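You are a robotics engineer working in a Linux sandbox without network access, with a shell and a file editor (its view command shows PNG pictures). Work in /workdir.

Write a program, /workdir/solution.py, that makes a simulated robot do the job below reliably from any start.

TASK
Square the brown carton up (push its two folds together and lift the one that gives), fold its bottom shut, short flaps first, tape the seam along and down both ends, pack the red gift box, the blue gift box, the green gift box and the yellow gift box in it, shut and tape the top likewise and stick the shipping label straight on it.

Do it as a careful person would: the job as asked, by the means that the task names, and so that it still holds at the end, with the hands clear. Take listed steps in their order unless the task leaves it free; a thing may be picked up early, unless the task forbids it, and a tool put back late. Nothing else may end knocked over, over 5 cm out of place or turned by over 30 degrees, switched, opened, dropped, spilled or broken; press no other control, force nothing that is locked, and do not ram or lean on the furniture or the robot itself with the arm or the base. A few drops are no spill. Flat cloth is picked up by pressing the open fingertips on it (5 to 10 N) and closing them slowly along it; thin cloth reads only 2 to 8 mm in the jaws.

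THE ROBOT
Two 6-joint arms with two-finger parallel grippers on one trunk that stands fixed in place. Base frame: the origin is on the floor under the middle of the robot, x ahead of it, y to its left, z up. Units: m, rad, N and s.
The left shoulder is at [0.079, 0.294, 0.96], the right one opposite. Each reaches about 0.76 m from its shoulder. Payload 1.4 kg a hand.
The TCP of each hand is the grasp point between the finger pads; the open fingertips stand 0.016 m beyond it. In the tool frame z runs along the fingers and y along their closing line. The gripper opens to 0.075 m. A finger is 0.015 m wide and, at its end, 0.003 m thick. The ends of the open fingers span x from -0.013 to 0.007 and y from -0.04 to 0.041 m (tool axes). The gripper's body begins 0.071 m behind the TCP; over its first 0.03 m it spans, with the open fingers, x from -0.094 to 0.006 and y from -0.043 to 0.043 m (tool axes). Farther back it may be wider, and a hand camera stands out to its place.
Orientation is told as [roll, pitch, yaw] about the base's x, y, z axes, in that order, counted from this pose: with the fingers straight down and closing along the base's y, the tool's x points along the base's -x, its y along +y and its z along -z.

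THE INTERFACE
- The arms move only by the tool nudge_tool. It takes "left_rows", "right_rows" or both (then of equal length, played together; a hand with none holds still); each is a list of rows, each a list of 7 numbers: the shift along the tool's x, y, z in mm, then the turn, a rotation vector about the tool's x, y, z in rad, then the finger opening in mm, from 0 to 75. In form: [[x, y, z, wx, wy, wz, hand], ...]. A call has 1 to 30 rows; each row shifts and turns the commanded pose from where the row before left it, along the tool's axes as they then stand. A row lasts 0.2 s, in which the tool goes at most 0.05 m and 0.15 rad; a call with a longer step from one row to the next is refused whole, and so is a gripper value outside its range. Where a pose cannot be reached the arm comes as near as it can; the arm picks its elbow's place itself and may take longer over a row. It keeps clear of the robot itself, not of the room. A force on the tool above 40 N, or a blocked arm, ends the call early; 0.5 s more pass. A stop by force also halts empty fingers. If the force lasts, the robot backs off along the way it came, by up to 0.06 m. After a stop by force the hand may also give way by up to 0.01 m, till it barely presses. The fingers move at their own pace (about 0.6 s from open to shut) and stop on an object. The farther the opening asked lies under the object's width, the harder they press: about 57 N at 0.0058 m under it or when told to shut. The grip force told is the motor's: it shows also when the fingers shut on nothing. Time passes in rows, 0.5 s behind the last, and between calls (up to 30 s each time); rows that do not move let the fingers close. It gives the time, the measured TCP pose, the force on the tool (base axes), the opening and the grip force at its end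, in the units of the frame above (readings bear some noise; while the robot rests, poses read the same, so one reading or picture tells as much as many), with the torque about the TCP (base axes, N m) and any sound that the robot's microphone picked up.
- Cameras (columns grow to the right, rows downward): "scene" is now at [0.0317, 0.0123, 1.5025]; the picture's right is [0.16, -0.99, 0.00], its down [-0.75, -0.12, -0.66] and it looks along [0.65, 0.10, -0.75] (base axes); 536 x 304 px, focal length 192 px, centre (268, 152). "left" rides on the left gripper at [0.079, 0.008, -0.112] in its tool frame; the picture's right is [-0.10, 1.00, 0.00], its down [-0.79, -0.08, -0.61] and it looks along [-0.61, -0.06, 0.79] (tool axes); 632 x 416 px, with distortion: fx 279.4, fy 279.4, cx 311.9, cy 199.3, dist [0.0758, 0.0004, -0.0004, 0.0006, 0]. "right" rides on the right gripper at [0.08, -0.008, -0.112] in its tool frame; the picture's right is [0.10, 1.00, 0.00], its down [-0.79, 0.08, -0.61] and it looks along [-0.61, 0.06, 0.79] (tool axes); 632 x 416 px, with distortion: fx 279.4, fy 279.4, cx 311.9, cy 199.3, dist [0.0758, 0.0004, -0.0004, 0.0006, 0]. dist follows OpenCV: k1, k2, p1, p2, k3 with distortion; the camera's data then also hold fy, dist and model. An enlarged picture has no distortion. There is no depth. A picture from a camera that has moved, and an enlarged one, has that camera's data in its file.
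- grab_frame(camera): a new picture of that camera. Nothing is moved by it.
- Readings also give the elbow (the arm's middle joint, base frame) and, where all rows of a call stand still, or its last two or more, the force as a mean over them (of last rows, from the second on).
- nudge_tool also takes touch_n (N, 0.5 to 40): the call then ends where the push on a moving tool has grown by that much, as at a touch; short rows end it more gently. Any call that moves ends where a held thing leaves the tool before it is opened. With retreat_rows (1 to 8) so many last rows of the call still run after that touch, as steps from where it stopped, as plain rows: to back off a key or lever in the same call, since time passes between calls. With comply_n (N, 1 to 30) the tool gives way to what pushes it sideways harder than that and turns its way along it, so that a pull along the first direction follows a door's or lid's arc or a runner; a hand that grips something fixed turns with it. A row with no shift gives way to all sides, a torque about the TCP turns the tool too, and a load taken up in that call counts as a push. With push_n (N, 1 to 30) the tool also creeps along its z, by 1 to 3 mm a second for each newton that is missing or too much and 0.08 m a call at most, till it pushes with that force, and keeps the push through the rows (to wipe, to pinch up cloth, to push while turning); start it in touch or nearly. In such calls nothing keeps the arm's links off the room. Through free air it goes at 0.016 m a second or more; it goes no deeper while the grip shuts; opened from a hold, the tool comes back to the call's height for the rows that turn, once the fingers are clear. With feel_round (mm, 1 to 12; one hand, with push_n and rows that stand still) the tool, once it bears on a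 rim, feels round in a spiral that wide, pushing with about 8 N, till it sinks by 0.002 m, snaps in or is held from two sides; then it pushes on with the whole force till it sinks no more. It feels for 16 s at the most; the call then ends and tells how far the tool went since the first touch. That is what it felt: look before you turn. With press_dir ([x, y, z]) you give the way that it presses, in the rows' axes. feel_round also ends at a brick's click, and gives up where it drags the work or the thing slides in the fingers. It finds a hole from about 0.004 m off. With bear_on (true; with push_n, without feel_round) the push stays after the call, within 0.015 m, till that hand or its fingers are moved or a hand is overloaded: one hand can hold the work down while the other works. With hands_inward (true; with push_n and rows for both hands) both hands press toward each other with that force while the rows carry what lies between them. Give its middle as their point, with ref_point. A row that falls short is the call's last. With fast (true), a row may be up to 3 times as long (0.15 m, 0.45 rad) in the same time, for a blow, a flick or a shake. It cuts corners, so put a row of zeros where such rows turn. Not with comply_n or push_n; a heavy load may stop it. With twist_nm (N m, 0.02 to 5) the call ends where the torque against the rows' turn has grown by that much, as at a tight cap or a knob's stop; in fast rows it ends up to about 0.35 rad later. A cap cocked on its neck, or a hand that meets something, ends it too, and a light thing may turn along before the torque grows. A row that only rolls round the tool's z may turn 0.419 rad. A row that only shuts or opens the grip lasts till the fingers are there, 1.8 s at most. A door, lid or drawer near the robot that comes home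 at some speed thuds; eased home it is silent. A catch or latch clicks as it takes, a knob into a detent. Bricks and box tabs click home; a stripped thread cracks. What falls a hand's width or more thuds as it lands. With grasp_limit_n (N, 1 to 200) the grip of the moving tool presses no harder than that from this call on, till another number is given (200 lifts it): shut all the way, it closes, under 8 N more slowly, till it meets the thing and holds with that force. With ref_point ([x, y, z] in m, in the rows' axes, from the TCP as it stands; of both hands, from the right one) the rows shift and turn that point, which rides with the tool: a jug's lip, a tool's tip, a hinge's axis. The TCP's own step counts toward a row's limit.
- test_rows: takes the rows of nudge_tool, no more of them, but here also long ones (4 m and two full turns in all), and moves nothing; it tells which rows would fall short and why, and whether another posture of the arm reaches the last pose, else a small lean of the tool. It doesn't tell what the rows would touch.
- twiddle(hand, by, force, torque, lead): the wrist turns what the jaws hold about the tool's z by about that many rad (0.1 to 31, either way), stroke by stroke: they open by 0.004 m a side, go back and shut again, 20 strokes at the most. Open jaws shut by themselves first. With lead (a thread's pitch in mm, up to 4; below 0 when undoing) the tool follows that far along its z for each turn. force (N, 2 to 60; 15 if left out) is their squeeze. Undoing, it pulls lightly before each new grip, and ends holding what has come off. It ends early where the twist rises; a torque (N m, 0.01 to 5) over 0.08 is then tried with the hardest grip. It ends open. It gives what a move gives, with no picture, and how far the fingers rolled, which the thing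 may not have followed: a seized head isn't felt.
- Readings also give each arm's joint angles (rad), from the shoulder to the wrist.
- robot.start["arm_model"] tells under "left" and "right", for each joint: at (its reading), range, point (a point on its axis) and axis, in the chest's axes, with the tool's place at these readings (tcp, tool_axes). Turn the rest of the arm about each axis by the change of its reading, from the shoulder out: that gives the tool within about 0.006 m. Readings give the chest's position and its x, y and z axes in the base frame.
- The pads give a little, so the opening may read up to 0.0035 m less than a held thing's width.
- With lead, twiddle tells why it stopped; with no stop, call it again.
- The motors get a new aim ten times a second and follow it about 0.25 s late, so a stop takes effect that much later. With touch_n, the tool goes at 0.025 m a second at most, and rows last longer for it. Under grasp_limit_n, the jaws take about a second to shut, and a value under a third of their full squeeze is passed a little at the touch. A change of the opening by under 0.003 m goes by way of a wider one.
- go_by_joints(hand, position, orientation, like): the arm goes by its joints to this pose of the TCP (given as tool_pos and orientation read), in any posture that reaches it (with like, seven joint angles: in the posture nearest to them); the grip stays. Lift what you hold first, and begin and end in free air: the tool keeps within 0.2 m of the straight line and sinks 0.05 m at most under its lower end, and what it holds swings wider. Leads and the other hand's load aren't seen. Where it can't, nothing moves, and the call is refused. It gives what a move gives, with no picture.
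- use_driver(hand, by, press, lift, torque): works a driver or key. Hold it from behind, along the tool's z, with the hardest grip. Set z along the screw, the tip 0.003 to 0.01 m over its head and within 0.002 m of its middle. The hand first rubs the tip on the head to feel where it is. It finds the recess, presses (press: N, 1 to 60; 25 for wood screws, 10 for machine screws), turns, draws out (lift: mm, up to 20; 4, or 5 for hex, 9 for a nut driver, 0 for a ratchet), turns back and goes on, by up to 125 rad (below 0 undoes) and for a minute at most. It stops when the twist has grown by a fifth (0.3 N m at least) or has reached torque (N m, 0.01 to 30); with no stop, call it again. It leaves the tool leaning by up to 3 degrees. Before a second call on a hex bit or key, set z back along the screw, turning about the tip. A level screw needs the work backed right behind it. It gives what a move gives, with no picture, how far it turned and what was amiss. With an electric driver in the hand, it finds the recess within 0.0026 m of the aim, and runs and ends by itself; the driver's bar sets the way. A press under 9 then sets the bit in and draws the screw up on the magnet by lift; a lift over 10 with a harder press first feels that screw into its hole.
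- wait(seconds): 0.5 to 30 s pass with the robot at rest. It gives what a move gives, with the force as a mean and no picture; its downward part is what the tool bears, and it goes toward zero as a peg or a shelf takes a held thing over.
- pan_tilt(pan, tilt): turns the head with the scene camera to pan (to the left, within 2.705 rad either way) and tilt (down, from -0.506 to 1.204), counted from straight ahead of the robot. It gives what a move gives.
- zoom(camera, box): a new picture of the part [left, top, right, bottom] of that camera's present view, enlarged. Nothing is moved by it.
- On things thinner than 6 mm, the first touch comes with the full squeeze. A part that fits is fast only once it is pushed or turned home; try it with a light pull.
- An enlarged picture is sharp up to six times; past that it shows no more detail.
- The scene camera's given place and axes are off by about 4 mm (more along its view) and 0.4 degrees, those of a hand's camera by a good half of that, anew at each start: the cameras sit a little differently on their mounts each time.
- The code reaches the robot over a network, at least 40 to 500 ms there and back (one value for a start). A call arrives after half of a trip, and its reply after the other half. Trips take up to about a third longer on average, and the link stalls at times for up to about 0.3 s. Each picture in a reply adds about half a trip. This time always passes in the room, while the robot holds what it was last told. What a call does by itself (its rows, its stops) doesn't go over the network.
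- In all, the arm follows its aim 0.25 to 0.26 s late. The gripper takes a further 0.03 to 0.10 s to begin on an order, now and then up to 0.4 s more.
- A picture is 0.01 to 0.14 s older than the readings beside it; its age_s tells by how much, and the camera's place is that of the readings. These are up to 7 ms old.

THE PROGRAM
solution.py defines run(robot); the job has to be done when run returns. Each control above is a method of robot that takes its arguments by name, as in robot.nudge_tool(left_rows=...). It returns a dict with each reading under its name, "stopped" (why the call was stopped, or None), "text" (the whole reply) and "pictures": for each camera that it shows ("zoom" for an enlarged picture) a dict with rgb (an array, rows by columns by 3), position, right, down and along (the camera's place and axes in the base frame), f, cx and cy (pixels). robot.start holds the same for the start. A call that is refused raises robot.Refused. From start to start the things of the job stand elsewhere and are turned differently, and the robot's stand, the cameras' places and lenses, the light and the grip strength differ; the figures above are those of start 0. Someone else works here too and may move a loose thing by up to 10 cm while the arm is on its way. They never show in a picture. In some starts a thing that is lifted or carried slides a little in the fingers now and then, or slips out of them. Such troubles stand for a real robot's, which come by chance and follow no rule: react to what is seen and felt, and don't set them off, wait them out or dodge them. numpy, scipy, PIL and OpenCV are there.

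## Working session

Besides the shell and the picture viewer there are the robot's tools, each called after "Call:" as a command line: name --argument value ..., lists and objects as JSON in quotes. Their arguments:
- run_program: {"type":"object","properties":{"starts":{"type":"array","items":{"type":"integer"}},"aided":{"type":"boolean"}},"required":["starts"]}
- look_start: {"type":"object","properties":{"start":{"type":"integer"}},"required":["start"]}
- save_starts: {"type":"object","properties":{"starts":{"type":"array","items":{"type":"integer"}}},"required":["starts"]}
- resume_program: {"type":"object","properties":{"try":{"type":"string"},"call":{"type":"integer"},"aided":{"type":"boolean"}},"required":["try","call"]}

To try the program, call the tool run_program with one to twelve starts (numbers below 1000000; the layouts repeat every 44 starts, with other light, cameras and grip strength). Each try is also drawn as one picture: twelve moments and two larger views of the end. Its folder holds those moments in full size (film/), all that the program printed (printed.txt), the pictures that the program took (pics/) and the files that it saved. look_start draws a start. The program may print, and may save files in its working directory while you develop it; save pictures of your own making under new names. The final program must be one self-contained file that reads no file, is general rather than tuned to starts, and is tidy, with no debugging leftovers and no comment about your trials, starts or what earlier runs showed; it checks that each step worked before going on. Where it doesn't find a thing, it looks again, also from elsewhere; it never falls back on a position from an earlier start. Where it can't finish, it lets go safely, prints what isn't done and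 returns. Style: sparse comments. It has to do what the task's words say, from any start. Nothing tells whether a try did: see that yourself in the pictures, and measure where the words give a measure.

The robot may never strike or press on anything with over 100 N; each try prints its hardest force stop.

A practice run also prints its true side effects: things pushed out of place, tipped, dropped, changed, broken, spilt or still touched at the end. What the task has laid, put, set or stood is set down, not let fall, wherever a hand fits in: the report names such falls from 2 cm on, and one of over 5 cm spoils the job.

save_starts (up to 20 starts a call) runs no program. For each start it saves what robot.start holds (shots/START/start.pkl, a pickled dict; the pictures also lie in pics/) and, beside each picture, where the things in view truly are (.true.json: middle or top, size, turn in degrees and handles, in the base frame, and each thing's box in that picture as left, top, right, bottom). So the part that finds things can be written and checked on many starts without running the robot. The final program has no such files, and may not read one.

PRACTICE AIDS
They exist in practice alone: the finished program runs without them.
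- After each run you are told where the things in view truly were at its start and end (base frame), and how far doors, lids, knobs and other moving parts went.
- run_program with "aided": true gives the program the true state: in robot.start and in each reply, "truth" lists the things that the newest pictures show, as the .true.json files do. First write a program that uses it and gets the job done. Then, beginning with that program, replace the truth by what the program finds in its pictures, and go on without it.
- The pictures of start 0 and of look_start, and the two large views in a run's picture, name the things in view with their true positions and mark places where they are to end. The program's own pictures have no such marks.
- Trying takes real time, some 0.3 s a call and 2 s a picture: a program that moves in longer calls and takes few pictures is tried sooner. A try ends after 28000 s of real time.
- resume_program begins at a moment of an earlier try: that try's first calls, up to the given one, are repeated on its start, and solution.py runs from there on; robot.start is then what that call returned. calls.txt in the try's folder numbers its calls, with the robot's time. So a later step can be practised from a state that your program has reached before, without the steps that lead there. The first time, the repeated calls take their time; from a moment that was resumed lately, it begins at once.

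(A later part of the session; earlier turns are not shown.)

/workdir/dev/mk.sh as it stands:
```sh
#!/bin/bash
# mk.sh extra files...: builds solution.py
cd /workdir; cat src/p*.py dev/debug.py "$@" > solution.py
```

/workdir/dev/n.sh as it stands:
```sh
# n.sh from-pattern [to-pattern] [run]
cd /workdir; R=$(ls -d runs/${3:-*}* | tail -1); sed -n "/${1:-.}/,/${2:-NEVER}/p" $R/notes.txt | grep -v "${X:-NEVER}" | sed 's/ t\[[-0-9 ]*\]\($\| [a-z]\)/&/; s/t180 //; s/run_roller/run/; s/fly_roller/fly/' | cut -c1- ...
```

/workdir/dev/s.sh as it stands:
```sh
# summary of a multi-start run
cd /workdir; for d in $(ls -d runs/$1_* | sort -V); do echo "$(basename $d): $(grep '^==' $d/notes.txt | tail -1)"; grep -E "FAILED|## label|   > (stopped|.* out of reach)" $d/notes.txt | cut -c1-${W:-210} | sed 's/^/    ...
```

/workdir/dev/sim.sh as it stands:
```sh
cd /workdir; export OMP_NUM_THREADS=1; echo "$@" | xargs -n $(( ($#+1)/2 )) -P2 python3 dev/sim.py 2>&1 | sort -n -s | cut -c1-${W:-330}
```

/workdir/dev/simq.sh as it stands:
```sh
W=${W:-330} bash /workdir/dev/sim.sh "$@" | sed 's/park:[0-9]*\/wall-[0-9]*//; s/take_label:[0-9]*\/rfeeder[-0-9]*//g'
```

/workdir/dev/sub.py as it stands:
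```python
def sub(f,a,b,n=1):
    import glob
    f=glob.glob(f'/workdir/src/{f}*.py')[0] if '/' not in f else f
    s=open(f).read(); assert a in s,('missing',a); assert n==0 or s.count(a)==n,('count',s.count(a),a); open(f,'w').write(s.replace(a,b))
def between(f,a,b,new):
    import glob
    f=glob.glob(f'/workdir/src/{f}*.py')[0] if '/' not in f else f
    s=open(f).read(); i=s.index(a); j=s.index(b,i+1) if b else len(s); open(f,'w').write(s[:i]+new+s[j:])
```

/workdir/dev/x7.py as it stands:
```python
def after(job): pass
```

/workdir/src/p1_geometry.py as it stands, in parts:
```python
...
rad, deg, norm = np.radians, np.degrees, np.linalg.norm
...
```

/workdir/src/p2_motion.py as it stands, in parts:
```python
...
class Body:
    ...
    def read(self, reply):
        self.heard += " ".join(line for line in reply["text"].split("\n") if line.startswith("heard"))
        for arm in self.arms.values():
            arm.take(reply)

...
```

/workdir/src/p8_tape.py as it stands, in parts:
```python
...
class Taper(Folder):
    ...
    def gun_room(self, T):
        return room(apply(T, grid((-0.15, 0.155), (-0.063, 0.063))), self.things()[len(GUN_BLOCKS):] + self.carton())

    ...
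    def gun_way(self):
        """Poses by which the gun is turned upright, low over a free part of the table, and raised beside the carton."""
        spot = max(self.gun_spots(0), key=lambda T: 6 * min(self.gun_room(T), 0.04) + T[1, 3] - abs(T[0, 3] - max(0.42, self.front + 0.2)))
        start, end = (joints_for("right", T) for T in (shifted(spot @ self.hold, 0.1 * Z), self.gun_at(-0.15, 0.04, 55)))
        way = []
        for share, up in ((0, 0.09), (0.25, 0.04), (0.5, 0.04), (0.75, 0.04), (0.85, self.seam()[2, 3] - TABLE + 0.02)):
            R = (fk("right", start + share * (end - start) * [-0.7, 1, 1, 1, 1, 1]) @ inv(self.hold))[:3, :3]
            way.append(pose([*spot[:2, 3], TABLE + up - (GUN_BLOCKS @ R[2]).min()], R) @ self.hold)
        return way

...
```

View /tmp/a.png

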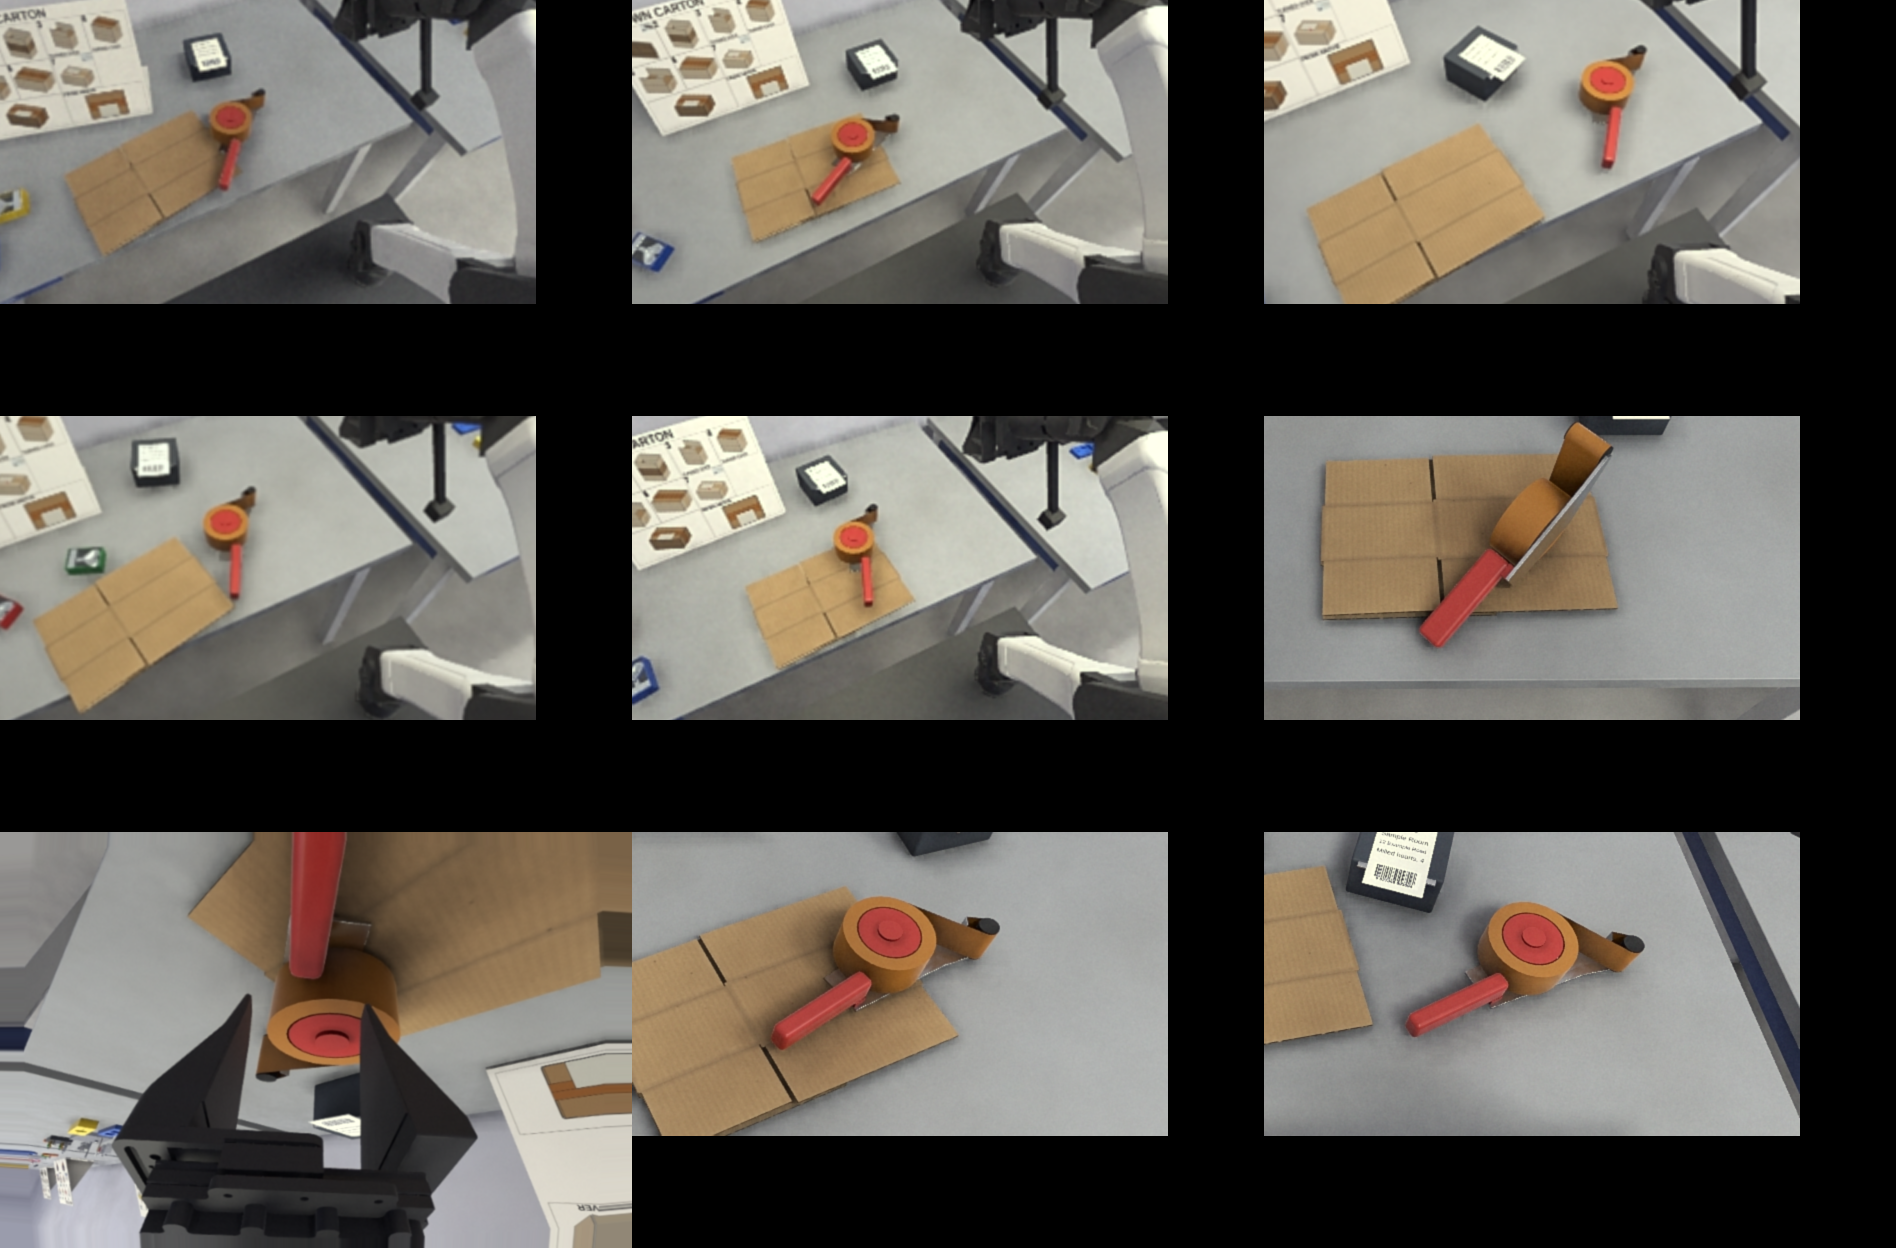

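```bash
cd /workdir && cat > /tmp/e.py <<'E'
exec(open('/workdir/dev/sub.py').read())
sub('p8_',"6 * min(self.gun_room(T), 0.04) + T[1, 3] - abs(T[0, 3] - max(0.42, self.front + 0.2)))","6 * min(self.gun_room(T), 0.04) - norm(T[:2, 3] - [max(0.42, self.front + 0.2), -0.35]))")
E
python3 /tmp/e.py; bash dev/simq.sh 0 3 5 11 16 18 21 24 | cut -c1-260; bash dev/mk.sh dev/x7.py
```

```text
0 [ 0.42 -0.07] rg []TrbgyT 1043s 382c cpu11   
3 [ 0.42 -0.07] y ['green']GgTrbgyT 1063s 387c cpu13  start_long_flap:270/arms11  
5 [ 0.42 -0.06] grBb []TrbgyT 1104s 399c cpu14   
11 [0.37 0.08] Tgbry []TrbgyTT 1187s 446c cpu14  roll:150/lmargin14 inch:181/Gfit-1 
16 [ 0.42 -0.07] Tyg []TrbgyTT 1132s 424c cpu13    
18 [ 0.42 -0.07] byGg []TrbgyT 1098s 404c cpu13    
21 [ 0.4  -0.07] yG ['green']GgTrbgyT 1079s 394c cpu16   start_long_flap:270/arms11  
24 [0.37 0.09] yrbg []TrbgyT 1143s 425c cpu11   roll:150/lmargin14 push_box:111/rfeeder1 
```

Call:
run_program --starts '[21,22,60,67,44,45,47,49,62,68]' --aided true

```text
start 21: the program ran to its end; ended at 1256 s after 579 calls; force stops 0; side effects: none; picture: runs/063_start21/film.png
truly, at the start (base frame, m): brown carton middle [0.429, 0.089, 0.742], turned -78.0 degrees; red gift box middle [0.576, 0.278, 0.756], turned 131.0 degrees; brown carton inside top [0.39, 0.08, 0.818], turned -78.0 degrees; blue gift box middle [0.493, 0.464, 0.756], turned 111.0 degrees; green gift box middle [0.696, 0.013, 0.756], turned 160.0 degrees; yellow gift box middle [0.695, 0.312, 0.756], turned 105.0 degrees; shipping label middle [0.814, -0.167, 0.815], turned -109.0 degrees; brown carton back bottom flap middle [0.378, -0.075, 0.751], turned to 0.0 degrees (shut 90.0, open 0.0); brown carton front bottom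 flap middle [0.347, 0.071, 0.742], turned to 0.0 degrees (shut 90.0, open 0.0); brown carton left bottom flap middle [0.343, 0.107, 0.748], turned to 0.0 degrees (shut 90.0, open 0.0); brown carton back wall middle [0.46, -0.058, 0.751], turned to 178.0 degrees (shut 90.0, open 0.0); brown carton left wall middle [0.422, 0.123, 0.748], turned to 2.0 degrees (shut 90.0, open 0.0); brown carton back top flap middle [0.542, -0.041, 0.751], turned to 0.0 degrees (shut 90.0, open 0.0); brown carton front top flap middle [0.511, 0.106, 0.742], turned to 0.0 degrees (shut 90.0, open 0.0); brown carton left top flap middle [0.5, 0.139, 0.748], turned to 0.0 degrees (shut 90.0, open 0.0)
truly, at the end (base frame, m): brown carton middle [0.386, 0.067, 0.787], turned 22.0 degrees; yellow gift box middle [0.426, 0.036, 0.762], turned -68.0 degrees; shipping label middle [0.424, -0.027, 0.835], turned -68.0 degrees
truly, parts that move: brown carton back bottom flap turns from 90 (shut) to 0 (open) degrees: 0 at the start, 0 to 90.3 on the way, 90 at the end; brown carton front bottom flap turns from 90 (shut) to 0 (open) degrees: 0 at the start, -2.8 to 90.3 on the way, 90 at the end; brown carton left bottom flap turns from 90 (shut) to 0 (open) degrees: 0 at the start, 0 to 132.2 on the way, 89.7 at the end; brown carton back wall turns from 90 (shut) to 0 (open) degrees: 178 at the start, 45 to 178 on the way, 91.5 at the end; brown carton left wall turns from 90 (shut) to 0 (open) degrees: 2 at the start, 2 to 135 on the way, 88.5 at the end; brown carton back top flap turns from 90 (shut) to 0 (open) degrees: 0 at the start, -2 to 90.3 on the way, 90.1 at the end; brown carton front top flap turns from 90 (shut) to 0 (open) degrees: 0 at the start, -2.2 to 90.3 on the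 way, 90.2 at the end; brown carton left top flap turns from 90 (shut) to 0 (open) degrees: 0 at the start, -2.5 to 121.7 on the way, 89.9 at the end

start 22: the program ran to its end; ended at 1205 s after 575 calls; force stops 0; side effects: none; picture: runs/063_start22/film.png
truly, at the start (base frame, m): brown carton middle [0.422, -0.099, 0.742], turned -72.0 degrees; red gift box middle [0.342, 0.268, 0.756], turned 60.0 degrees; brown carton inside top [0.384, -0.112, 0.818], turned -72.0 degrees; blue gift box middle [0.549, 0.268, 0.756], turned -153.0 degrees; green gift box middle [0.68, 0.008, 0.756], turned 48.0 degrees; yellow gift box middle [0.471, 0.15, 0.756], turned 5.0 degrees; shipping label middle [0.655, -0.342, 0.815], turned -94.0 degrees; brown carton left bottom flap middle [0.335, -0.091, 0.748], turned to 0.0 degrees (shut 90.0, open 0.0); brown carton front bottom flap middle [0.342, -0.126, 0.742], turned to 0.0 degrees (shut 90.0, open 0.0); brown carton left wall middle [0.411, -0.066, 0.748], turned to 2.0 degrees (shut 90.0, open 0.0); brown carton back bottom flap middle [0.389, -0.268, 0.751], turned to 0.0 degrees (shut 90.0, open 0.0); brown carton left top flap middle [0.486, -0.041, 0.748], turned to 0.0 degrees (shut 90.0, open 0.0); brown carton front top flap middle [0.501, -0.073, 0.742], turned to 0.0 degrees (shut 90.0, open 0.0); brown carton back wall middle [0.468, -0.242, 0.751], turned to 178.0 degrees (shut 90.0, open 0.0); brown carton back top flap middle [0.548, -0.216, 0.751], turned to 0.0 degrees (shut 90.0, open 0.0)
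truly, at the end (base frame, m): brown carton middle [0.372, 0.078, 0.787], turned 21.0 degrees; yellow gift box middle [0.414, 0.044, 0.762], turned -67.0 degrees; shipping label middle [0.409, -0.015, 0.835], turned -69.0 degrees
truly, parts that move: brown carton left bottom flap turns from 90 (shut) to 0 (open) degrees: 0 at the start, 0 to 137 on the way, 89.7 at the end; brown carton front bottom flap turns from 90 (shut) to 0 (open) degrees: 0 at the start, -0.5 to 90.3 on the way, 90 at the end; brown carton left wall turns from 90 (shut) to 0 (open) degrees: 2 at the start, 2 to 135 on the way, 87.7 at the end; brown carton back bottom flap turns from 90 (shut) to 0 (open) degrees: 0 at the start, 0 to 90.3 on the way, 90 at the end; brown carton left top flap turns from 90 (shut) to 0 (open) degrees: 0 at the start, -2.8 to 121.3 on the way, 90 at the end; brown carton front top flap turns from 90 (shut) to 0 (open) degrees: 0 at the start, -3.5 to 90.3 on the way, 90.2 at the end; brown carton back wall turns from 90 (shut) to 0 (open) degrees: 178 at the start, 45 to 178 on the way, 92.3 at the end; brown carton back top flap turns from 90 (shut) to 0 (open) degrees: 0 at the start, -3.7 to 90.3 on the way, 90.3 at the end

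start 60: the program ran to its end; ended at 1295 s after 624 calls; force stops 0; side effects: none; picture: runs/063_start60/film.png
truly, at the start (base frame, m): brown carton middle [0.374, 0.057, 0.742], turned -14.0 degrees; red gift box middle [0.616, 0.304, 0.756], turned -86.0 degrees; brown carton inside top [0.364, 0.019, 0.818], turned -14.0 degrees; blue gift box middle [0.339, 0.305, 0.756], turned 81.0 degrees; green gift box middle [0.501, 0.222, 0.756], turned -14.0 degrees; yellow gift box middle [0.52, 0.392, 0.756], turned 78.0 degrees; shipping label middle [0.717, -0.185, 0.815], turned -100.0 degrees; brown carton left bottom flap middle [0.32, -0.011, 0.748], turned to 0.0 degrees (shut 90.0, open 0.0); brown carton front bottom flap middle [0.353, -0.024, 0.742], turned to 0.0 degrees (shut 90.0, open 0.0); brown carton left wall middle [0.34, 0.066, 0.748], turned to 2.0 degrees (shut 90.0, open 0.0); brown carton left top flap middle [0.36, 0.144, 0.748], turned to 0.0 degrees (shut 90.0, open 0.0); brown carton front top flap middle [0.395, 0.139, 0.742], turned to 0.0 degrees (shut 90.0, open 0.0); brown carton back bottom flap middle [0.499, -0.061, 0.751], turned to 0.0 degrees (shut 90.0, open 0.0); brown carton back wall middle [0.519, 0.02, 0.751], turned to 178.0 degrees (shut 90.0, open 0.0); brown carton back top flap middle [0.54, 0.101, 0.751], turned to 0.0 degrees (shut 90.0, open 0.0); red tape gun middle [0.493, -0.259, 0.769], turned 25.0 degrees
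truly, at the end (base frame, m): brown carton middle [0.386, 0.074, 0.787], turned 21.0 degrees; yellow gift box middle [0.431, 0.044, 0.763], turned -73.0 degrees; shipping label middle [0.425, -0.026, 0.835], turned -69.0 degrees; red tape gun middle [0.492, -0.266, 0.769], turned 26.0 degrees
truly, parts that move: brown carton left bottom flap turns from 90 (shut) to 0 (open) degrees: 0 at the start, 0 to 131.5 on the way, 89.7 at the end; brown carton front bottom flap turns from 90 (shut) to 0 (open) degrees: 0 at the start, -0.1 to 90 on the way, 90 at the end; brown carton left wall turns from 90 (shut) to 0 (open) degrees: 2 at the start, 2 to 135 on the way, 88.7 at the end; brown carton left top flap turns from 90 (shut) to 0 (open) degrees: 0 at the start, -1.5 to 124.2 on the way, 89.9 at the end; brown carton front top flap turns from 90 (shut) to 0 (open) degrees: 0 at the start, -2.7 to 90.3 on the way, 90.2 at the end; brown carton back bottom flap turns from 90 (shut) to 0 (open) degrees: 0 at the start, 0 to 90.3 on the way, 90 at the end; brown carton back wall turns from 90 (shut) to 0 (open) degrees: 178 at the start, 45 to 178 on the way, 91.3 at the end; brown carton back top flap turns from 90 (shut) to 0 (open) degrees: 0 at the start, -1.4 to 90.3 on the way, 90.2 at the end

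start 67: the program ran to its end; ended at 1468 s after 672 calls; force stops 0; side effects: none; picture: runs/063_start67/film.png
truly, at the start (base frame, m): brown carton middle [0.371, -0.129, 0.742], turned -82.0 degrees; red gift box middle [0.537, 0.135, 0.756], turned -3.0 degrees; brown carton inside top [0.332, -0.135, 0.818], turned -82.0 degrees; blue gift box middle [0.402, 0.198, 0.756], turned 7.0 degrees; green gift box middle [0.66, 0.024, 0.756], turned 110.0 degrees; yellow gift box middle [0.547, 0.29, 0.756], turned -43.0 degrees; shipping label middle [0.752, -0.387, 0.815], turned -110.0 degrees; brown carton left bottom flap middle [0.287, -0.105, 0.748], turned to 0.0 degrees (shut 90.0, open 0.0); brown carton left wall middle [0.366, -0.094, 0.748], turned to 2.0 degrees (shut 90.0, open 0.0); brown carton front bottom flap middle [0.288, -0.141, 0.742], turned to 0.0 degrees (shut 90.0, open 0.0); brown carton left top flap middle [0.446, -0.083, 0.748], turned to 0.0 degrees (shut 90.0, open 0.0); brown carton front top flap middle [0.454, -0.118, 0.742], turned to 0.0 degrees (shut 90.0, open 0.0); brown carton back bottom flap middle [0.309, -0.289, 0.751], turned to 0.0 degrees (shut 90.0, open 0.0); brown carton back wall middle [0.392, -0.278, 0.751], turned to 178.0 degrees (shut 90.0, open 0.0); brown carton back top flap middle [0.475, -0.266, 0.751], turned to 0.0 degrees (shut 90.0, open 0.0)
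truly, at the end (base frame, m): brown carton middle [0.369, 0.076, 0.787], turned 20.0 degrees; yellow gift box middle [0.406, 0.04, 0.762], turned 111.0 degrees; shipping label middle [0.406, -0.023, 0.835], turned -70.0 degrees
truly, parts that move: brown carton left bottom flap turns from 90 (shut) to 0 (open) degrees: 0 at the start, 0 to 137.3 on the way, 89.7 at the end; brown carton left wall turns from 90 (shut) to 0 (open) degrees: 2 at the start, 2 to 135 on the way, 88 at the end; brown carton front bottom flap turns from 90 (shut) to 0 (open) degrees: 0 at the start, -0.6 to 90.3 on the way, 90 at the end; brown carton left top flap turns from 90 (shut) to 0 (open) degrees: 0 at the start, -2.1 to 119.3 on the way, 89.9 at the end; brown carton front top flap turns from 90 (shut) to 0 (open) degrees: 0 at the start, -3.2 to 90.3 on the way, 90.2 at the end; brown carton back bottom flap turns from 90 (shut) to 0 (open) degrees: 0 at the start, -0.7 to 90.3 on the way, 90 at the end; brown carton back wall turns from 90 (shut) to 0 (open) degrees: 178 at the start, 45 to 178 on the way, 92 at the end; brown carton back top flap turns from 90 (shut) to 0 (open) degrees: 0 at the start, -1.3 to 90.3 on the way, 90 at the end
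Could not tape the top: the tape does not take hold.

start 44: the program ran to its end; ended at 602 s after 317 calls; force stops 0; side effects: parcel front bottom is still touched; parcel gun is still touched; picture: runs/063_start44/film.png
truly, at the start (base frame, m): brown carton middle [0.473, 0.026, 0.742], turned -83.0 degrees; red gift box middle [0.431, 0.24, 0.756], turned -108.0 degrees; brown carton inside top [0.433, 0.021, 0.818], turned -83.0 degrees; blue gift box middle [0.441, 0.378, 0.756], turned 86.0 degrees; green gift box middle [0.575, 0.186, 0.756], turned 89.0 degrees; yellow gift box middle [0.538, 0.314, 0.756], turned -4.0 degrees; shipping label middle [0.743, -0.279, 0.815], turned -99.0 degrees; brown carton front bottom flap middle [0.389, 0.016, 0.742], turned to 0.0 degrees (shut 90.0, open 0.0); brown carton back bottom flap middle [0.407, -0.133, 0.751], turned to 0.0 degrees (shut 90.0, open 0.0); brown carton left bottom flap middle [0.389, 0.052, 0.748], turned to 0.0 degrees (shut 90.0, open 0.0); brown carton back wall middle [0.49, -0.123, 0.751], turned to 178.0 degrees (shut 90.0, open 0.0); brown carton left wall middle [0.469, 0.061, 0.748], turned to 2.0 degrees (shut 90.0, open 0.0); brown carton front top flap middle [0.556, 0.036, 0.742], turned to 0.0 degrees (shut 90.0, open 0.0); brown carton left top flap middle [0.548, 0.07, 0.748], turned to 0.0 degrees (shut 90.0, open 0.0); brown carton back top flap middle [0.573, -0.113, 0.751], turned to 0.0 degrees (shut 90.0, open 0.0)
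truly, at the end (base frame, m): brown carton middle [0.349, 0.024, 0.861], turned -152.0 degrees; red gift box middle [0.4, 0.51, 0.756], turned -90.0 degrees; brown carton inside top [0.386, -0.044, 0.901], turned -152.0 degrees; blue gift box middle [0.441, 0.378, 0.756], turned 86.0 degrees; green gift box middle [0.411, 0.273, 0.756], turned 89.0 degrees; yellow gift box middle [0.538, 0.314, 0.756], turned -4.0 degrees; shipping label middle [0.743, -0.279, 0.815], turned -99.0 degrees; brown carton front bottom flap middle [0.367, -0.01, 0.907], turned to 90.3 degrees (shut 90.0, open 0.0); red tape gun middle [0.225, -0.125, 1.01], turned 29.0 degrees; brown carton back bottom flap middle [0.399, -0.08, 0.907], turned to 90.0 degrees (shut 90.0, open 0.0); brown carton right bottom flap middle [0.319, -0.081, 0.903], turned to 90.0 degrees (shut 90.0, open 0.0); brown carton left top flap middle [0.482, 0.008, 0.781], turned to 0.0 degrees (shut 90.0, open 0.0); brown carton front top flap middle [0.348, 0.026, 0.778], turned to -1.9 degrees (shut 90.0, open 0.0); brown carton right wall middle [0.285, -0.098, 0.861], turned to 87.9 degrees (shut 90.0, open 0.0); brown carton right top flap middle [0.284, -0.097, 0.781], turned to -0.0 degrees (shut 90.0, open 0.0); leaflet middle [0.808, 0.111, 0.873], turned -103.0 degrees
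truly, parts that move: brown carton front bottom flap turns from 90 (shut) to 0 (open) degrees: 0 at the start, -0.5 to 90.3 on the way, 90.3 at the end; brown carton back bottom flap turns from 90 (shut) to 0 (open) degrees: 0 at the start, 0 to 90.3 on the way, 90 at the end; brown carton left bottom flap turns from 90 (shut) to 0 (open) degrees: 0 at the start, 0 to 134.4 on the way, 90 at the end; brown carton back wall turns from 90 (shut) to 0 (open) degrees: 178 at the start, 45 to 178 on the way, 92.1 at the end; brown carton left wall turns from 90 (shut) to 0 (open) degrees: 2 at the start, 2 to 135 on the way, 87.9 at the end; brown carton front top flap turns from 90 (shut) to 0 (open) degrees: 0 at the start, -2.9 to 3.7 on the way, -1.9 at the end; brown carton left top flap turns from 90 (shut) to 0 (open) degrees: 0 at the start, 0 to 0 on the way, 0 at the end; brown carton back top flap turns from 90 (shut) to 0 (open) degrees: 0 at the start, 0 to 12.4 on the way, 12.4 at the end
Could not tape the bottom: the tape has parted early.
Could not tape the bottom: the right hand cannot reach its work.
Could not tape the bottom: the right hand cannot reach its work.
Could not let go: the right hand cannot reach its work.
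GAVE UP at 7

start 45: the program ran to its end; ended at 1168 s after 576 calls; force stops 0; side effects: none; picture: runs/063_start45/film.png
truly, at the start (base frame, m): brown carton middle [0.46, -0.015, 0.742], turned -90.0 degrees; red gift box middle [0.641, 0.076, 0.756], turned -118.0 degrees; brown carton inside top [0.42, -0.015, 0.818], turned -90.0 degrees; blue gift box middle [0.428, 0.309, 0.756], turned 133.0 degrees; green gift box middle [0.363, 0.186, 0.756], turned -14.0 degrees; yellow gift box middle [0.493, 0.156, 0.756], turned -106.0 degrees; shipping label middle [0.68, -0.37, 0.815], turned -90.0 degrees; brown carton back bottom flap middle [0.376, -0.165, 0.751], turned to 0.0 degrees (shut 90.0, open 0.0); brown carton front bottom flap middle [0.376, -0.015, 0.742], turned to 0.0 degrees (shut 90.0, open 0.0); brown carton left bottom flap middle [0.38, 0.02, 0.748], turned to 0.0 degrees (shut 90.0, open 0.0); brown carton back wall middle [0.46, -0.165, 0.751], turned to 178.0 degrees (shut 90.0, open 0.0); brown carton left wall middle [0.46, 0.02, 0.748], turned to 2.0 degrees (shut 90.0, open 0.0); brown carton left top flap middle [0.54, 0.02, 0.748], turned to 0.0 degrees (shut 90.0, open 0.0); brown carton back top flap middle [0.544, -0.165, 0.751], turned to 0.0 degrees (shut 90.0, open 0.0); brown carton front top flap middle [0.544, -0.015, 0.742], turned to 0.0 degrees (shut 90.0, open 0.0)
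truly, at the end (base frame, m): brown carton middle [0.37, 0.076, 0.787], turned 21.0 degrees; yellow gift box middle [0.409, 0.041, 0.762], turned 112.0 degrees; shipping label middle [0.415, -0.011, 0.835], turned -68.0 degrees
truly, parts that move: brown carton back bottom flap turns from 90 (shut) to 0 (open) degrees: 0 at the start, 0 to 90.3 on the way, 90 at the end; brown carton front bottom flap turns from 90 (shut) to 0 (open) degrees: 0 at the start, -0.5 to 90.3 on the way, 90 at the end; brown carton left bottom flap turns from 90 (shut) to 0 (open) degrees: 0 at the start, 0 to 133 on the way, 89.7 at the end; brown carton back wall turns from 90 (shut) to 0 (open) degrees: 178 at the start, 45 to 178 on the way, 92.5 at the end; brown carton left wall turns from 90 (shut) to 0 (open) degrees: 2 at the start, 2 to 135 on the way, 87.5 at the end; brown carton left top flap turns from 90 (shut) to 0 (open) degrees: 0 at the start, -2.3 to 123.3 on the way, 89.9 at the end; brown carton back top flap turns from 90 (shut) to 0 (open) degrees: 0 at the start, -1.9 to 90.3 on the way, 90.2 at the end; brown carton front top flap turns from 90 (shut) to 0 (open) degrees: 0 at the start, -3.2 to 90.3 on the way, 90.2 at the end

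start 47: the program ran to its end; ended at 1463 s after 634 calls; force stops 0; side effects: none; picture: runs/063_start47/film.png
truly, at the start (base frame, m): brown carton middle [0.51, -0.015, 0.742], turned -90.0 degrees; red gift box middle [0.39, 0.347, 0.756], turned -70.0 degrees; brown carton inside top [0.47, -0.015, 0.818], turned -90.0 degrees; blue gift box middle [0.49, 0.346, 0.756], turned -169.0 degrees; green gift box middle [0.702, 0.083, 0.756], turned 136.0 degrees; yellow gift box middle [0.57, 0.179, 0.756], turned -36.0 degrees; shipping label middle [0.73, -0.37, 0.815], turned -90.0 degrees; brown carton front bottom flap middle [0.426, -0.015, 0.742], turned to 0.0 degrees (shut 90.0, open 0.0); brown carton back bottom flap middle [0.426, -0.165, 0.751], turned to 0.0 degrees (shut 90.0, open 0.0); brown carton left bottom flap middle [0.43, 0.02, 0.748], turned to 0.0 degrees (shut 90.0, open 0.0); brown carton back wall middle [0.51, -0.165, 0.751], turned to 178.0 degrees (shut 90.0, open 0.0); brown carton left wall middle [0.51, 0.02, 0.748], turned to 2.0 degrees (shut 90.0, open 0.0); brown carton front top flap middle [0.594, -0.015, 0.742], turned to 0.0 degrees (shut 90.0, open 0.0); brown carton back top flap middle [0.594, -0.165, 0.751], turned to 0.0 degrees (shut 90.0, open 0.0); brown carton left top flap middle [0.59, 0.02, 0.748], turned to 0.0 degrees (shut 90.0, open 0.0)
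truly, at the end (base frame, m): brown carton middle [0.383, 0.072, 0.787], turned 21.0 degrees; yellow gift box middle [0.428, 0.042, 0.763], turned -67.0 degrees; shipping label middle [0.422, -0.024, 0.835], turned -69.0 degrees
truly, parts that move: brown carton front bottom flap turns from 90 (shut) to 0 (open) degrees: 0 at the start, -0.8 to 90.3 on the way, 90 at the end; brown carton back bottom flap turns from 90 (shut) to 0 (open) degrees: 0 at the start, -0.5 to 90.3 on the way, 90 at the end; brown carton left bottom flap turns from 90 (shut) to 0 (open) degrees: 0 at the start, 0 to 135.7 on the way, 89.7 at the end; brown carton back wall turns from 90 (shut) to 0 (open) degrees: 178 at the start, 45 to 178 on the way, 92.2 at the end; brown carton left wall turns from 90 (shut) to 0 (open) degrees: 2 at the start, 2 to 135 on the way, 87.8 at the end; brown carton front top flap turns from 90 (shut) to 0 (open) degrees: 0 at the start, -2.2 to 90.3 on the way, 90.2 at the end; brown carton back top flap turns from 90 (shut) to 0 (open) degrees: 0 at the start, -1.4 to 90.3 on the way, 90.2 at the end; brown carton left top flap turns from 90 (shut) to 0 (open) degrees: 0 at the start, -2.3 to 118.6 on the way, 89.9 at the end
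Could not tape the top: the tape does not take hold.

start 49: the program ran to its end; ended at 1282 s after 598 calls; force stops 0; side effects: none; picture: runs/063_start49/film.png
truly, at the start (base frame, m): brown carton middle [0.389, 0.022, 0.742], turned -85.0 degrees; red gift box middle [0.498, 0.183, 0.756], turned 2.0 degrees; brown carton inside top [0.349, 0.019, 0.818], turned -85.0 degrees; blue gift box middle [0.66, 0.092, 0.756], turned -35.0 degrees; green gift box middle [0.607, 0.225, 0.756], turned -79.0 degrees; yellow gift box middle [0.428, 0.386, 0.756], turned 111.0 degrees; shipping label middle [0.634, -0.3, 0.815], turned -62.0 degrees; brown carton back bottom flap middle [0.319, -0.135, 0.751], turned to 0.0 degrees (shut 90.0, open 0.0); brown carton front bottom flap middle [0.305, 0.015, 0.742], turned to 0.0 degrees (shut 90.0, open 0.0); brown carton left bottom flap middle [0.306, 0.05, 0.748], turned to 0.0 degrees (shut 90.0, open 0.0); brown carton back wall middle [0.403, -0.127, 0.751], turned to 178.0 degrees (shut 90.0, open 0.0); brown carton left wall middle [0.386, 0.057, 0.748], turned to 2.0 degrees (shut 90.0, open 0.0); brown carton back top flap middle [0.486, -0.119, 0.751], turned to 0.0 degrees (shut 90.0, open 0.0); brown carton front top flap middle [0.472, 0.03, 0.742], turned to 0.0 degrees (shut 90.0, open 0.0); brown carton left top flap middle [0.465, 0.065, 0.748], turned to 0.0 degrees (shut 90.0, open 0.0)
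truly, at the end (base frame, m): brown carton middle [0.367, 0.075, 0.787], turned 20.0 degrees; yellow gift box middle [0.409, 0.042, 0.762], turned -68.0 degrees; shipping label middle [0.401, -0.023, 0.835], turned -70.0 degrees
truly, parts that move: brown carton back bottom flap turns from 90 (shut) to 0 (open) degrees: 0 at the start, -0.3 to 90.3 on the way, 90 at the end; brown carton front bottom flap turns from 90 (shut) to 0 (open) degrees: 0 at the start, -0.8 to 90.3 on the way, 90 at the end; brown carton left bottom flap turns from 90 (shut) to 0 (open) degrees: 0 at the start, -0.5 to 137.8 on the way, 89.7 at the end; brown carton back wall turns from 90 (shut) to 0 (open) degrees: 178 at the start, 45 to 178 on the way, 92.3 at the end; brown carton left wall turns from 90 (shut) to 0 (open) degrees: 2 at the start, 2 to 135 on the way, 87.7 at the end; brown carton back top flap turns from 90 (shut) to 0 (open) degrees: 0 at the start, -1.4 to 90.3 on the way, 90.2 at the end; brown carton front top flap turns from 90 (shut) to 0 (open) degrees: 0 at the start, -2.7 to 90.3 on the way, 90.2 at the end; brown carton left top flap turns from 90 (shut) to 0 (open) degrees: 0 at the start, -2 to 120.3 on the way, 89.9 at the end

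start 62: the program ran to its end; ended at 1267 s after 607 calls; force stops 0; side effects: none; picture: runs/063_start62/film.png
truly, at the start (base frame, m): brown carton middle [0.439, -0.081, 0.742], turned -66.0 degrees; red gift box middle [0.575, 0.373, 0.756], turned 149.0 degrees; brown carton inside top [0.403, -0.097, 0.818], turned -66.0 degrees; blue gift box middle [0.4, 0.245, 0.756], turned 33.0 degrees; green gift box middle [0.677, 0.068, 0.756], turned 125.0 degrees; yellow gift box middle [0.508, 0.123, 0.756], turned -36.0 degrees; brown carton left bottom flap middle [0.352, -0.081, 0.748], turned to 0.0 degrees (shut 90.0, open 0.0); brown carton front bottom flap middle [0.362, -0.115, 0.742], turned to 0.0 degrees (shut 90.0, open 0.0); brown carton left wall middle [0.425, -0.049, 0.748], turned to 2.0 degrees (shut 90.0, open 0.0); brown carton back bottom flap middle [0.423, -0.252, 0.751], turned to 0.0 degrees (shut 90.0, open 0.0); brown carton back wall middle [0.499, -0.219, 0.751], turned to 178.0 degrees (shut 90.0, open 0.0); brown carton left top flap middle [0.498, -0.017, 0.748], turned to 0.0 degrees (shut 90.0, open 0.0); brown carton front top flap middle [0.516, -0.048, 0.742], turned to 0.0 degrees (shut 90.0, open 0.0); brown carton back top flap middle [0.576, -0.185, 0.751], turned to 0.0 degrees (shut 90.0, open 0.0)
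truly, at the end (base frame, m): brown carton middle [0.375, 0.073, 0.787], turned 21.0 degrees; yellow gift box middle [0.415, 0.041, 0.762], turned 113.0 degrees; shipping label middle [0.409, -0.023, 0.837], turned -69.0 degrees
truly, parts that move: brown carton left bottom flap turns from 90 (shut) to 0 (open) degrees: 0 at the start, 0 to 130.5 on the way, 89.7 at the end; brown carton front bottom flap turns from 90 (shut) to 0 (open) degrees: 0 at the start, 0 to 90.3 on the way, 90 at the end; brown carton left wall turns from 90 (shut) to 0 (open) degrees: 2 at the start, 2 to 135 on the way, 88.1 at the end; brown carton back bottom flap turns from 90 (shut) to 0 (open) degrees: 0 at the start, 0 to 90.3 on the way, 90 at the end; brown carton back wall turns from 90 (shut) to 0 (open) degrees: 178 at the start, 45 to 178 on the way, 91.9 at the end; brown carton left top flap turns from 90 (shut) to 0 (open) degrees: 0 at the start, -2.2 to 115.3 on the way, 89.7 at the end; brown carton front top flap turns from 90 (shut) to 0 (open) degrees: 0 at the start, -2.2 to 88.7 on the way, 88.6 at the end; brown carton back top flap turns from 90 (shut) to 0 (open) degrees: 0 at the start, -1.4 to 90.3 on the way, 89.8 at the end

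start 68: the program ran to its end; ended at 1241 s after 596 calls; force stops 0; side effects: none; picture: runs/063_start68/film.png
truly, at the start (base frame, m): brown carton middle [0.343, 0.076, 0.742], turned -88.0 degrees; red gift box middle [0.282, 0.348, 0.756], turned 31.0 degrees; brown carton inside top [0.304, 0.074, 0.818], turned -88.0 degrees; blue gift box middle [0.411, 0.33, 0.756], turned -80.0 degrees; green gift box middle [0.527, 0.327, 0.756], turned 85.0 degrees; yellow gift box middle [0.508, 0.469, 0.756], turned -39.0 degrees; shipping label middle [0.556, -0.144, 0.815], turned -122.0 degrees; brown carton front bottom flap middle [0.26, 0.073, 0.742], turned to 0.0 degrees (shut 90.0, open 0.0); brown carton left bottom flap middle [0.262, 0.108, 0.748], turned to 0.0 degrees (shut 90.0, open 0.0); brown carton back bottom flap middle [0.264, -0.077, 0.751], turned to 0.0 degrees (shut 90.0, open 0.0); brown carton left wall middle [0.342, 0.111, 0.748], turned to 2.0 degrees (shut 90.0, open 0.0); brown carton back wall middle [0.348, -0.074, 0.751], turned to 178.0 degrees (shut 90.0, open 0.0); brown carton front top flap middle [0.427, 0.078, 0.742], turned to 0.0 degrees (shut 90.0, open 0.0); brown carton left top flap middle [0.422, 0.113, 0.748], turned to 0.0 degrees (shut 90.0, open 0.0); brown carton back top flap middle [0.432, -0.072, 0.751], turned to 0.0 degrees (shut 90.0, open 0.0); label feeder middle [0.578, -0.158, 0.777], turned -122.0 degrees
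truly, at the end (base frame, m): brown carton middle [0.343, 0.156, 0.787], turned 22.0 degrees; yellow gift box middle [0.386, 0.127, 0.762], turned 113.0 degrees; shipping label middle [0.381, 0.062, 0.835], turned -68.0 degrees; brown carton front top flap middle [0.357, 0.121, 0.833], turned to 90.2 degrees (shut 90.0, open 0.0); red tape gun middle [0.462, -0.354, 0.769], turned 12.0 degrees; brown carton right top flap middle [0.443, 0.112, 0.829], turned to 89.9 degrees (shut 90.0, open 0.0)
truly, parts that move: brown carton front bottom flap turns from 90 (shut) to 0 (open) degrees: 0 at the start, -0.3 to 90.3 on the way, 90 at the end; brown carton left bottom flap turns from 90 (shut) to 0 (open) degrees: 0 at the start, 0 to 138.1 on the way, 89.7 at the end; brown carton back bottom flap turns from 90 (shut) to 0 (open) degrees: 0 at the start, 0 to 90.3 on the way, 90 at the end; brown carton left wall turns from 90 (shut) to 0 (open) degrees: 2 at the start, 2 to 135 on the way, 87.6 at the end; brown carton back wall turns from 90 (shut) to 0 (open) degrees: 178 at the start, 45 to 178 on the way, 92.4 at the end; brown carton front top flap turns from 90 (shut) to 0 (open) degrees: 0 at the start, -2.4 to 90.3 on the way, 90.2 at the end; brown carton left top flap turns from 90 (shut) to 0 (open) degrees: 0 at the start, -2 to 117.8 on the way, 89.9 at the end; brown carton back top flap turns from 90 (shut) to 0 (open) degrees: 0 at the start, -1.4 to 90.3 on the way, 90.2 at the end
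```

```bash
cd /workdir; bash dev/s.sh 063 | cut -c1-190; X="^   hold" W=150 bash dev/n.sh "== 7" "FAILED" 063_start44 | tail -52
```

```text
063_start21: == end @579 1256s
        > stopped in row 4 (left hand): the held thing left the tool; the commanded pose is now the measured one
063_start22: == end @575 1205s
        > right hand out of reach, approached as far as the arm can: row 8 (row 8: the arm would meet the robot's body; short by 0.004 m and 0.07 rad)
        > right hand out of reach, approached as far as the arm can: row 3 (row 3: the arm would meet the robot's body; short by 0.009 m and 0.14 rad)
063_start44: == 7 tape the bottom @196 387s
     FAILED tape the bottom Trouble('the tape has parted early') tape_seam:1750 tape_top:1713 need_tape:1656
     FAILED tape the bottom Trouble('the right hand cannot reach its work') tape_seam:1751 tape_near_end:1733 fly_roller:1660 move:384
063_start45: == end @576 1168s
        > stopped in row 13 (left hand): the held thing left the tool; the commanded pose is now the measured one
063_start47: == end @634 1463s
        > stopped in row 4 (left hand): the held thing left the tool; the commanded pose is now the measured one
     FAILED tape the top Trouble('the tape does not take hold') tape_seam:1749 tape_far_end:1701 need_tape:1656
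063_start49: == end @598 1282s
063_start60: == end @624 1295s
063_start62: == end @607 1267s
063_start67: == end @672 1468s
     FAILED tape the top Trouble('the tape does not take hold') tape_seam:1749 tape_far_end:1701 need_tape:1656
063_start68: == end @596 1241s
       ## label (2 24 1) yaw -1 0 [0.835, 0.835]
== 7 tape the bottom @196 387s
   found tape gun (559 -449 769) 3
 #198 take_gun:1539 r(516 -469 826) e(-4 -1 -3) F(2 -1 0) w60 B(385 -16 861) y16 w88 b[90 90 89 90] t[- - 2 0]
 #200 take_gun:1546 r(519 -471 793) e(-1 -1 -0) F(0 -0 -0) w60 B(385 -15 861) y16 w88 b[90 - 89 90] t[0 - 2 0]
 #201 take_gun:1547 r(516 -470 746) e(-4 0 -2) F(-2 1 0) w60 B(385 -15 861) y16 w88 b[90 - 89 90] t[0 - 2 0]
 #202 take_gun:1548 r(518 -470 748) e(-3 0 0) F(0 1 0) w60 B(385 -15 861) y16 w88 b[90 - 89 90] t[0 - 2 0]
 #203 take_gun:1548 r(519 -471 748) e(-1 -1 -1) F(2 -2 1) w60 B(385 -15 861) y16 w88 b[90 - 89 90] t[0 - 2 0]
 #204 take_gun:1549 r(519 -471 748) e(-1 -1 -1) F(2 -1 1) w22 B(385 -15 861) y16 w88 b[90 - 89 90] t[0 - 2 0]
 #205 take_gun:1553 r(701 -493 862) e(-3 -0 -6) F(-1 1 -6) w22 B(385 -15 861) y16 w88 b[90 - 89 90] t[0 - 2 0]
 #207 tape_seam:1745 r(533 31 946) e(1 -1 -8) F(-0 0 -4) w22 B(385 -15 861) y16 w88 b[90 - 89 90] t[0 - 2 0]
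 #210 fly:1660 (-142 1 -22) p74 d(0 0) T(-135 -1 -20) B(385 -16 861) y16 w88 b[90 90 89 90] t[- - 2 -]
 #211 bear_down:1663 l(388 -13 915) e(4 2 -1) F(-0 -1 12) w75 B(385 -16 861) y16 w88 b[90 90 89 90] t[- - 2 -]
 #212 press_tail:1678 (-122 -3 -28) p79 d(0 0) T(-125 12 -26) B(378 -14 862) y20 t179 w88 b[90 90 89 90] t[- - 2 -] rip
 #213 inch:1671 (-121 -4 -25) p79 d(0 0) T(-124 7 -25) B(377 -14 862) y20 t179 w88 b[90 90 89 90] t[- - 2 -]
 #214 inch:1671 (-121 -4 -24) p79 d(0 0) T(-124 8 -24) B(378 -14 862) y20 t179 w88 b[90 90 89 90] t[- - 2 -]
 #215 inch:1671 (-119 -4 -31) p80 d(0 0) T(-124 9 -30) B(378 -14 862) y20 t179 w88 b[90 90 89 90] t[- - 2 -]
 #216 inch:1671 (-120 -4 -33) p80 d(0 0) T(-123 9 -32) B(378 -14 862) y20 t179 w88 b[90 90 89 90] t[- - 2 -]
 #217 inch:1671 (-120 -3 -36) p80 d(0 0) T(-123 10 -35) B(377 -14 862) y20 t179 w88 b[90 90 89 90] t[- - 2 -]
 #218 inch:1671 (-120 -2 -39) p80 d(0 0) T(-125 12 -38) B(378 -14 862) y20 t179 w88 b[90 90 89 90] t[- - 2 -]
 #219 inch:1671 (-119 -2 -40) p80 d(0 0) T(-125 12 -39) B(378 -14 862) y20 t179 w88 b[90 90 89 90] t[- - 2 -] rip
 #220 inch:1671 (-118 -1 -38) p79 d(0 0) T(-123 13 -37) B(377 -14 862) y20 t179 w88 b[90 90 89 90] rip
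 #221 inch:1671 (-118 -1 -36) p78 d(0 0) T(-123 12 -34) B(377 -14 862) y20 t179 w88 b[90 90 89 90]
 #222 inch:1671 (-118 -1 -26) p77 d(0 0) T(-123 14 -26) B(377 -14 862) y20 t179 w88 b[90 90 89 90]
 #223 inch:1671 (-118 -0 -16) p76 d(0 0) T(-123 14 -15) B(376 -14 862) y20 t178 w88 b[90 90 89 90]
 #224 inch:1671 (-116 0 -11) p76 d(0 0) T(-123 14 -11) B(375 -14 863) y20 t178 w88 b[90 90 90 90]
 #225 fly:1660 (-123 4 30) p70 d(0 0) T(-122 16 33) B(379 -14 861) y20 w88 b[90 90 88 90]
 #226 bear_down:1663 l(391 -12 915) e(7 3 -1) F(0 1 10) w75 B(379 -14 861) y20 w88 b[90 90 88 90]
 #229 fly:1660 (-100 2 24) p65 d(0 0) T(-93 -1 27) B(379 -14 861) y20 w88 b[90 90 88 90]
 #230 run:1646 (-94 3 8) p66 d(0 0) T(-89 -1 12) B(379 -14 861) y20 w88 b[90 90 90 90] snap, rip
FAILED tape the bottom Trouble('the tape has parted early') tape_seam:1750 tape_top:1713 need_tape:1656
```

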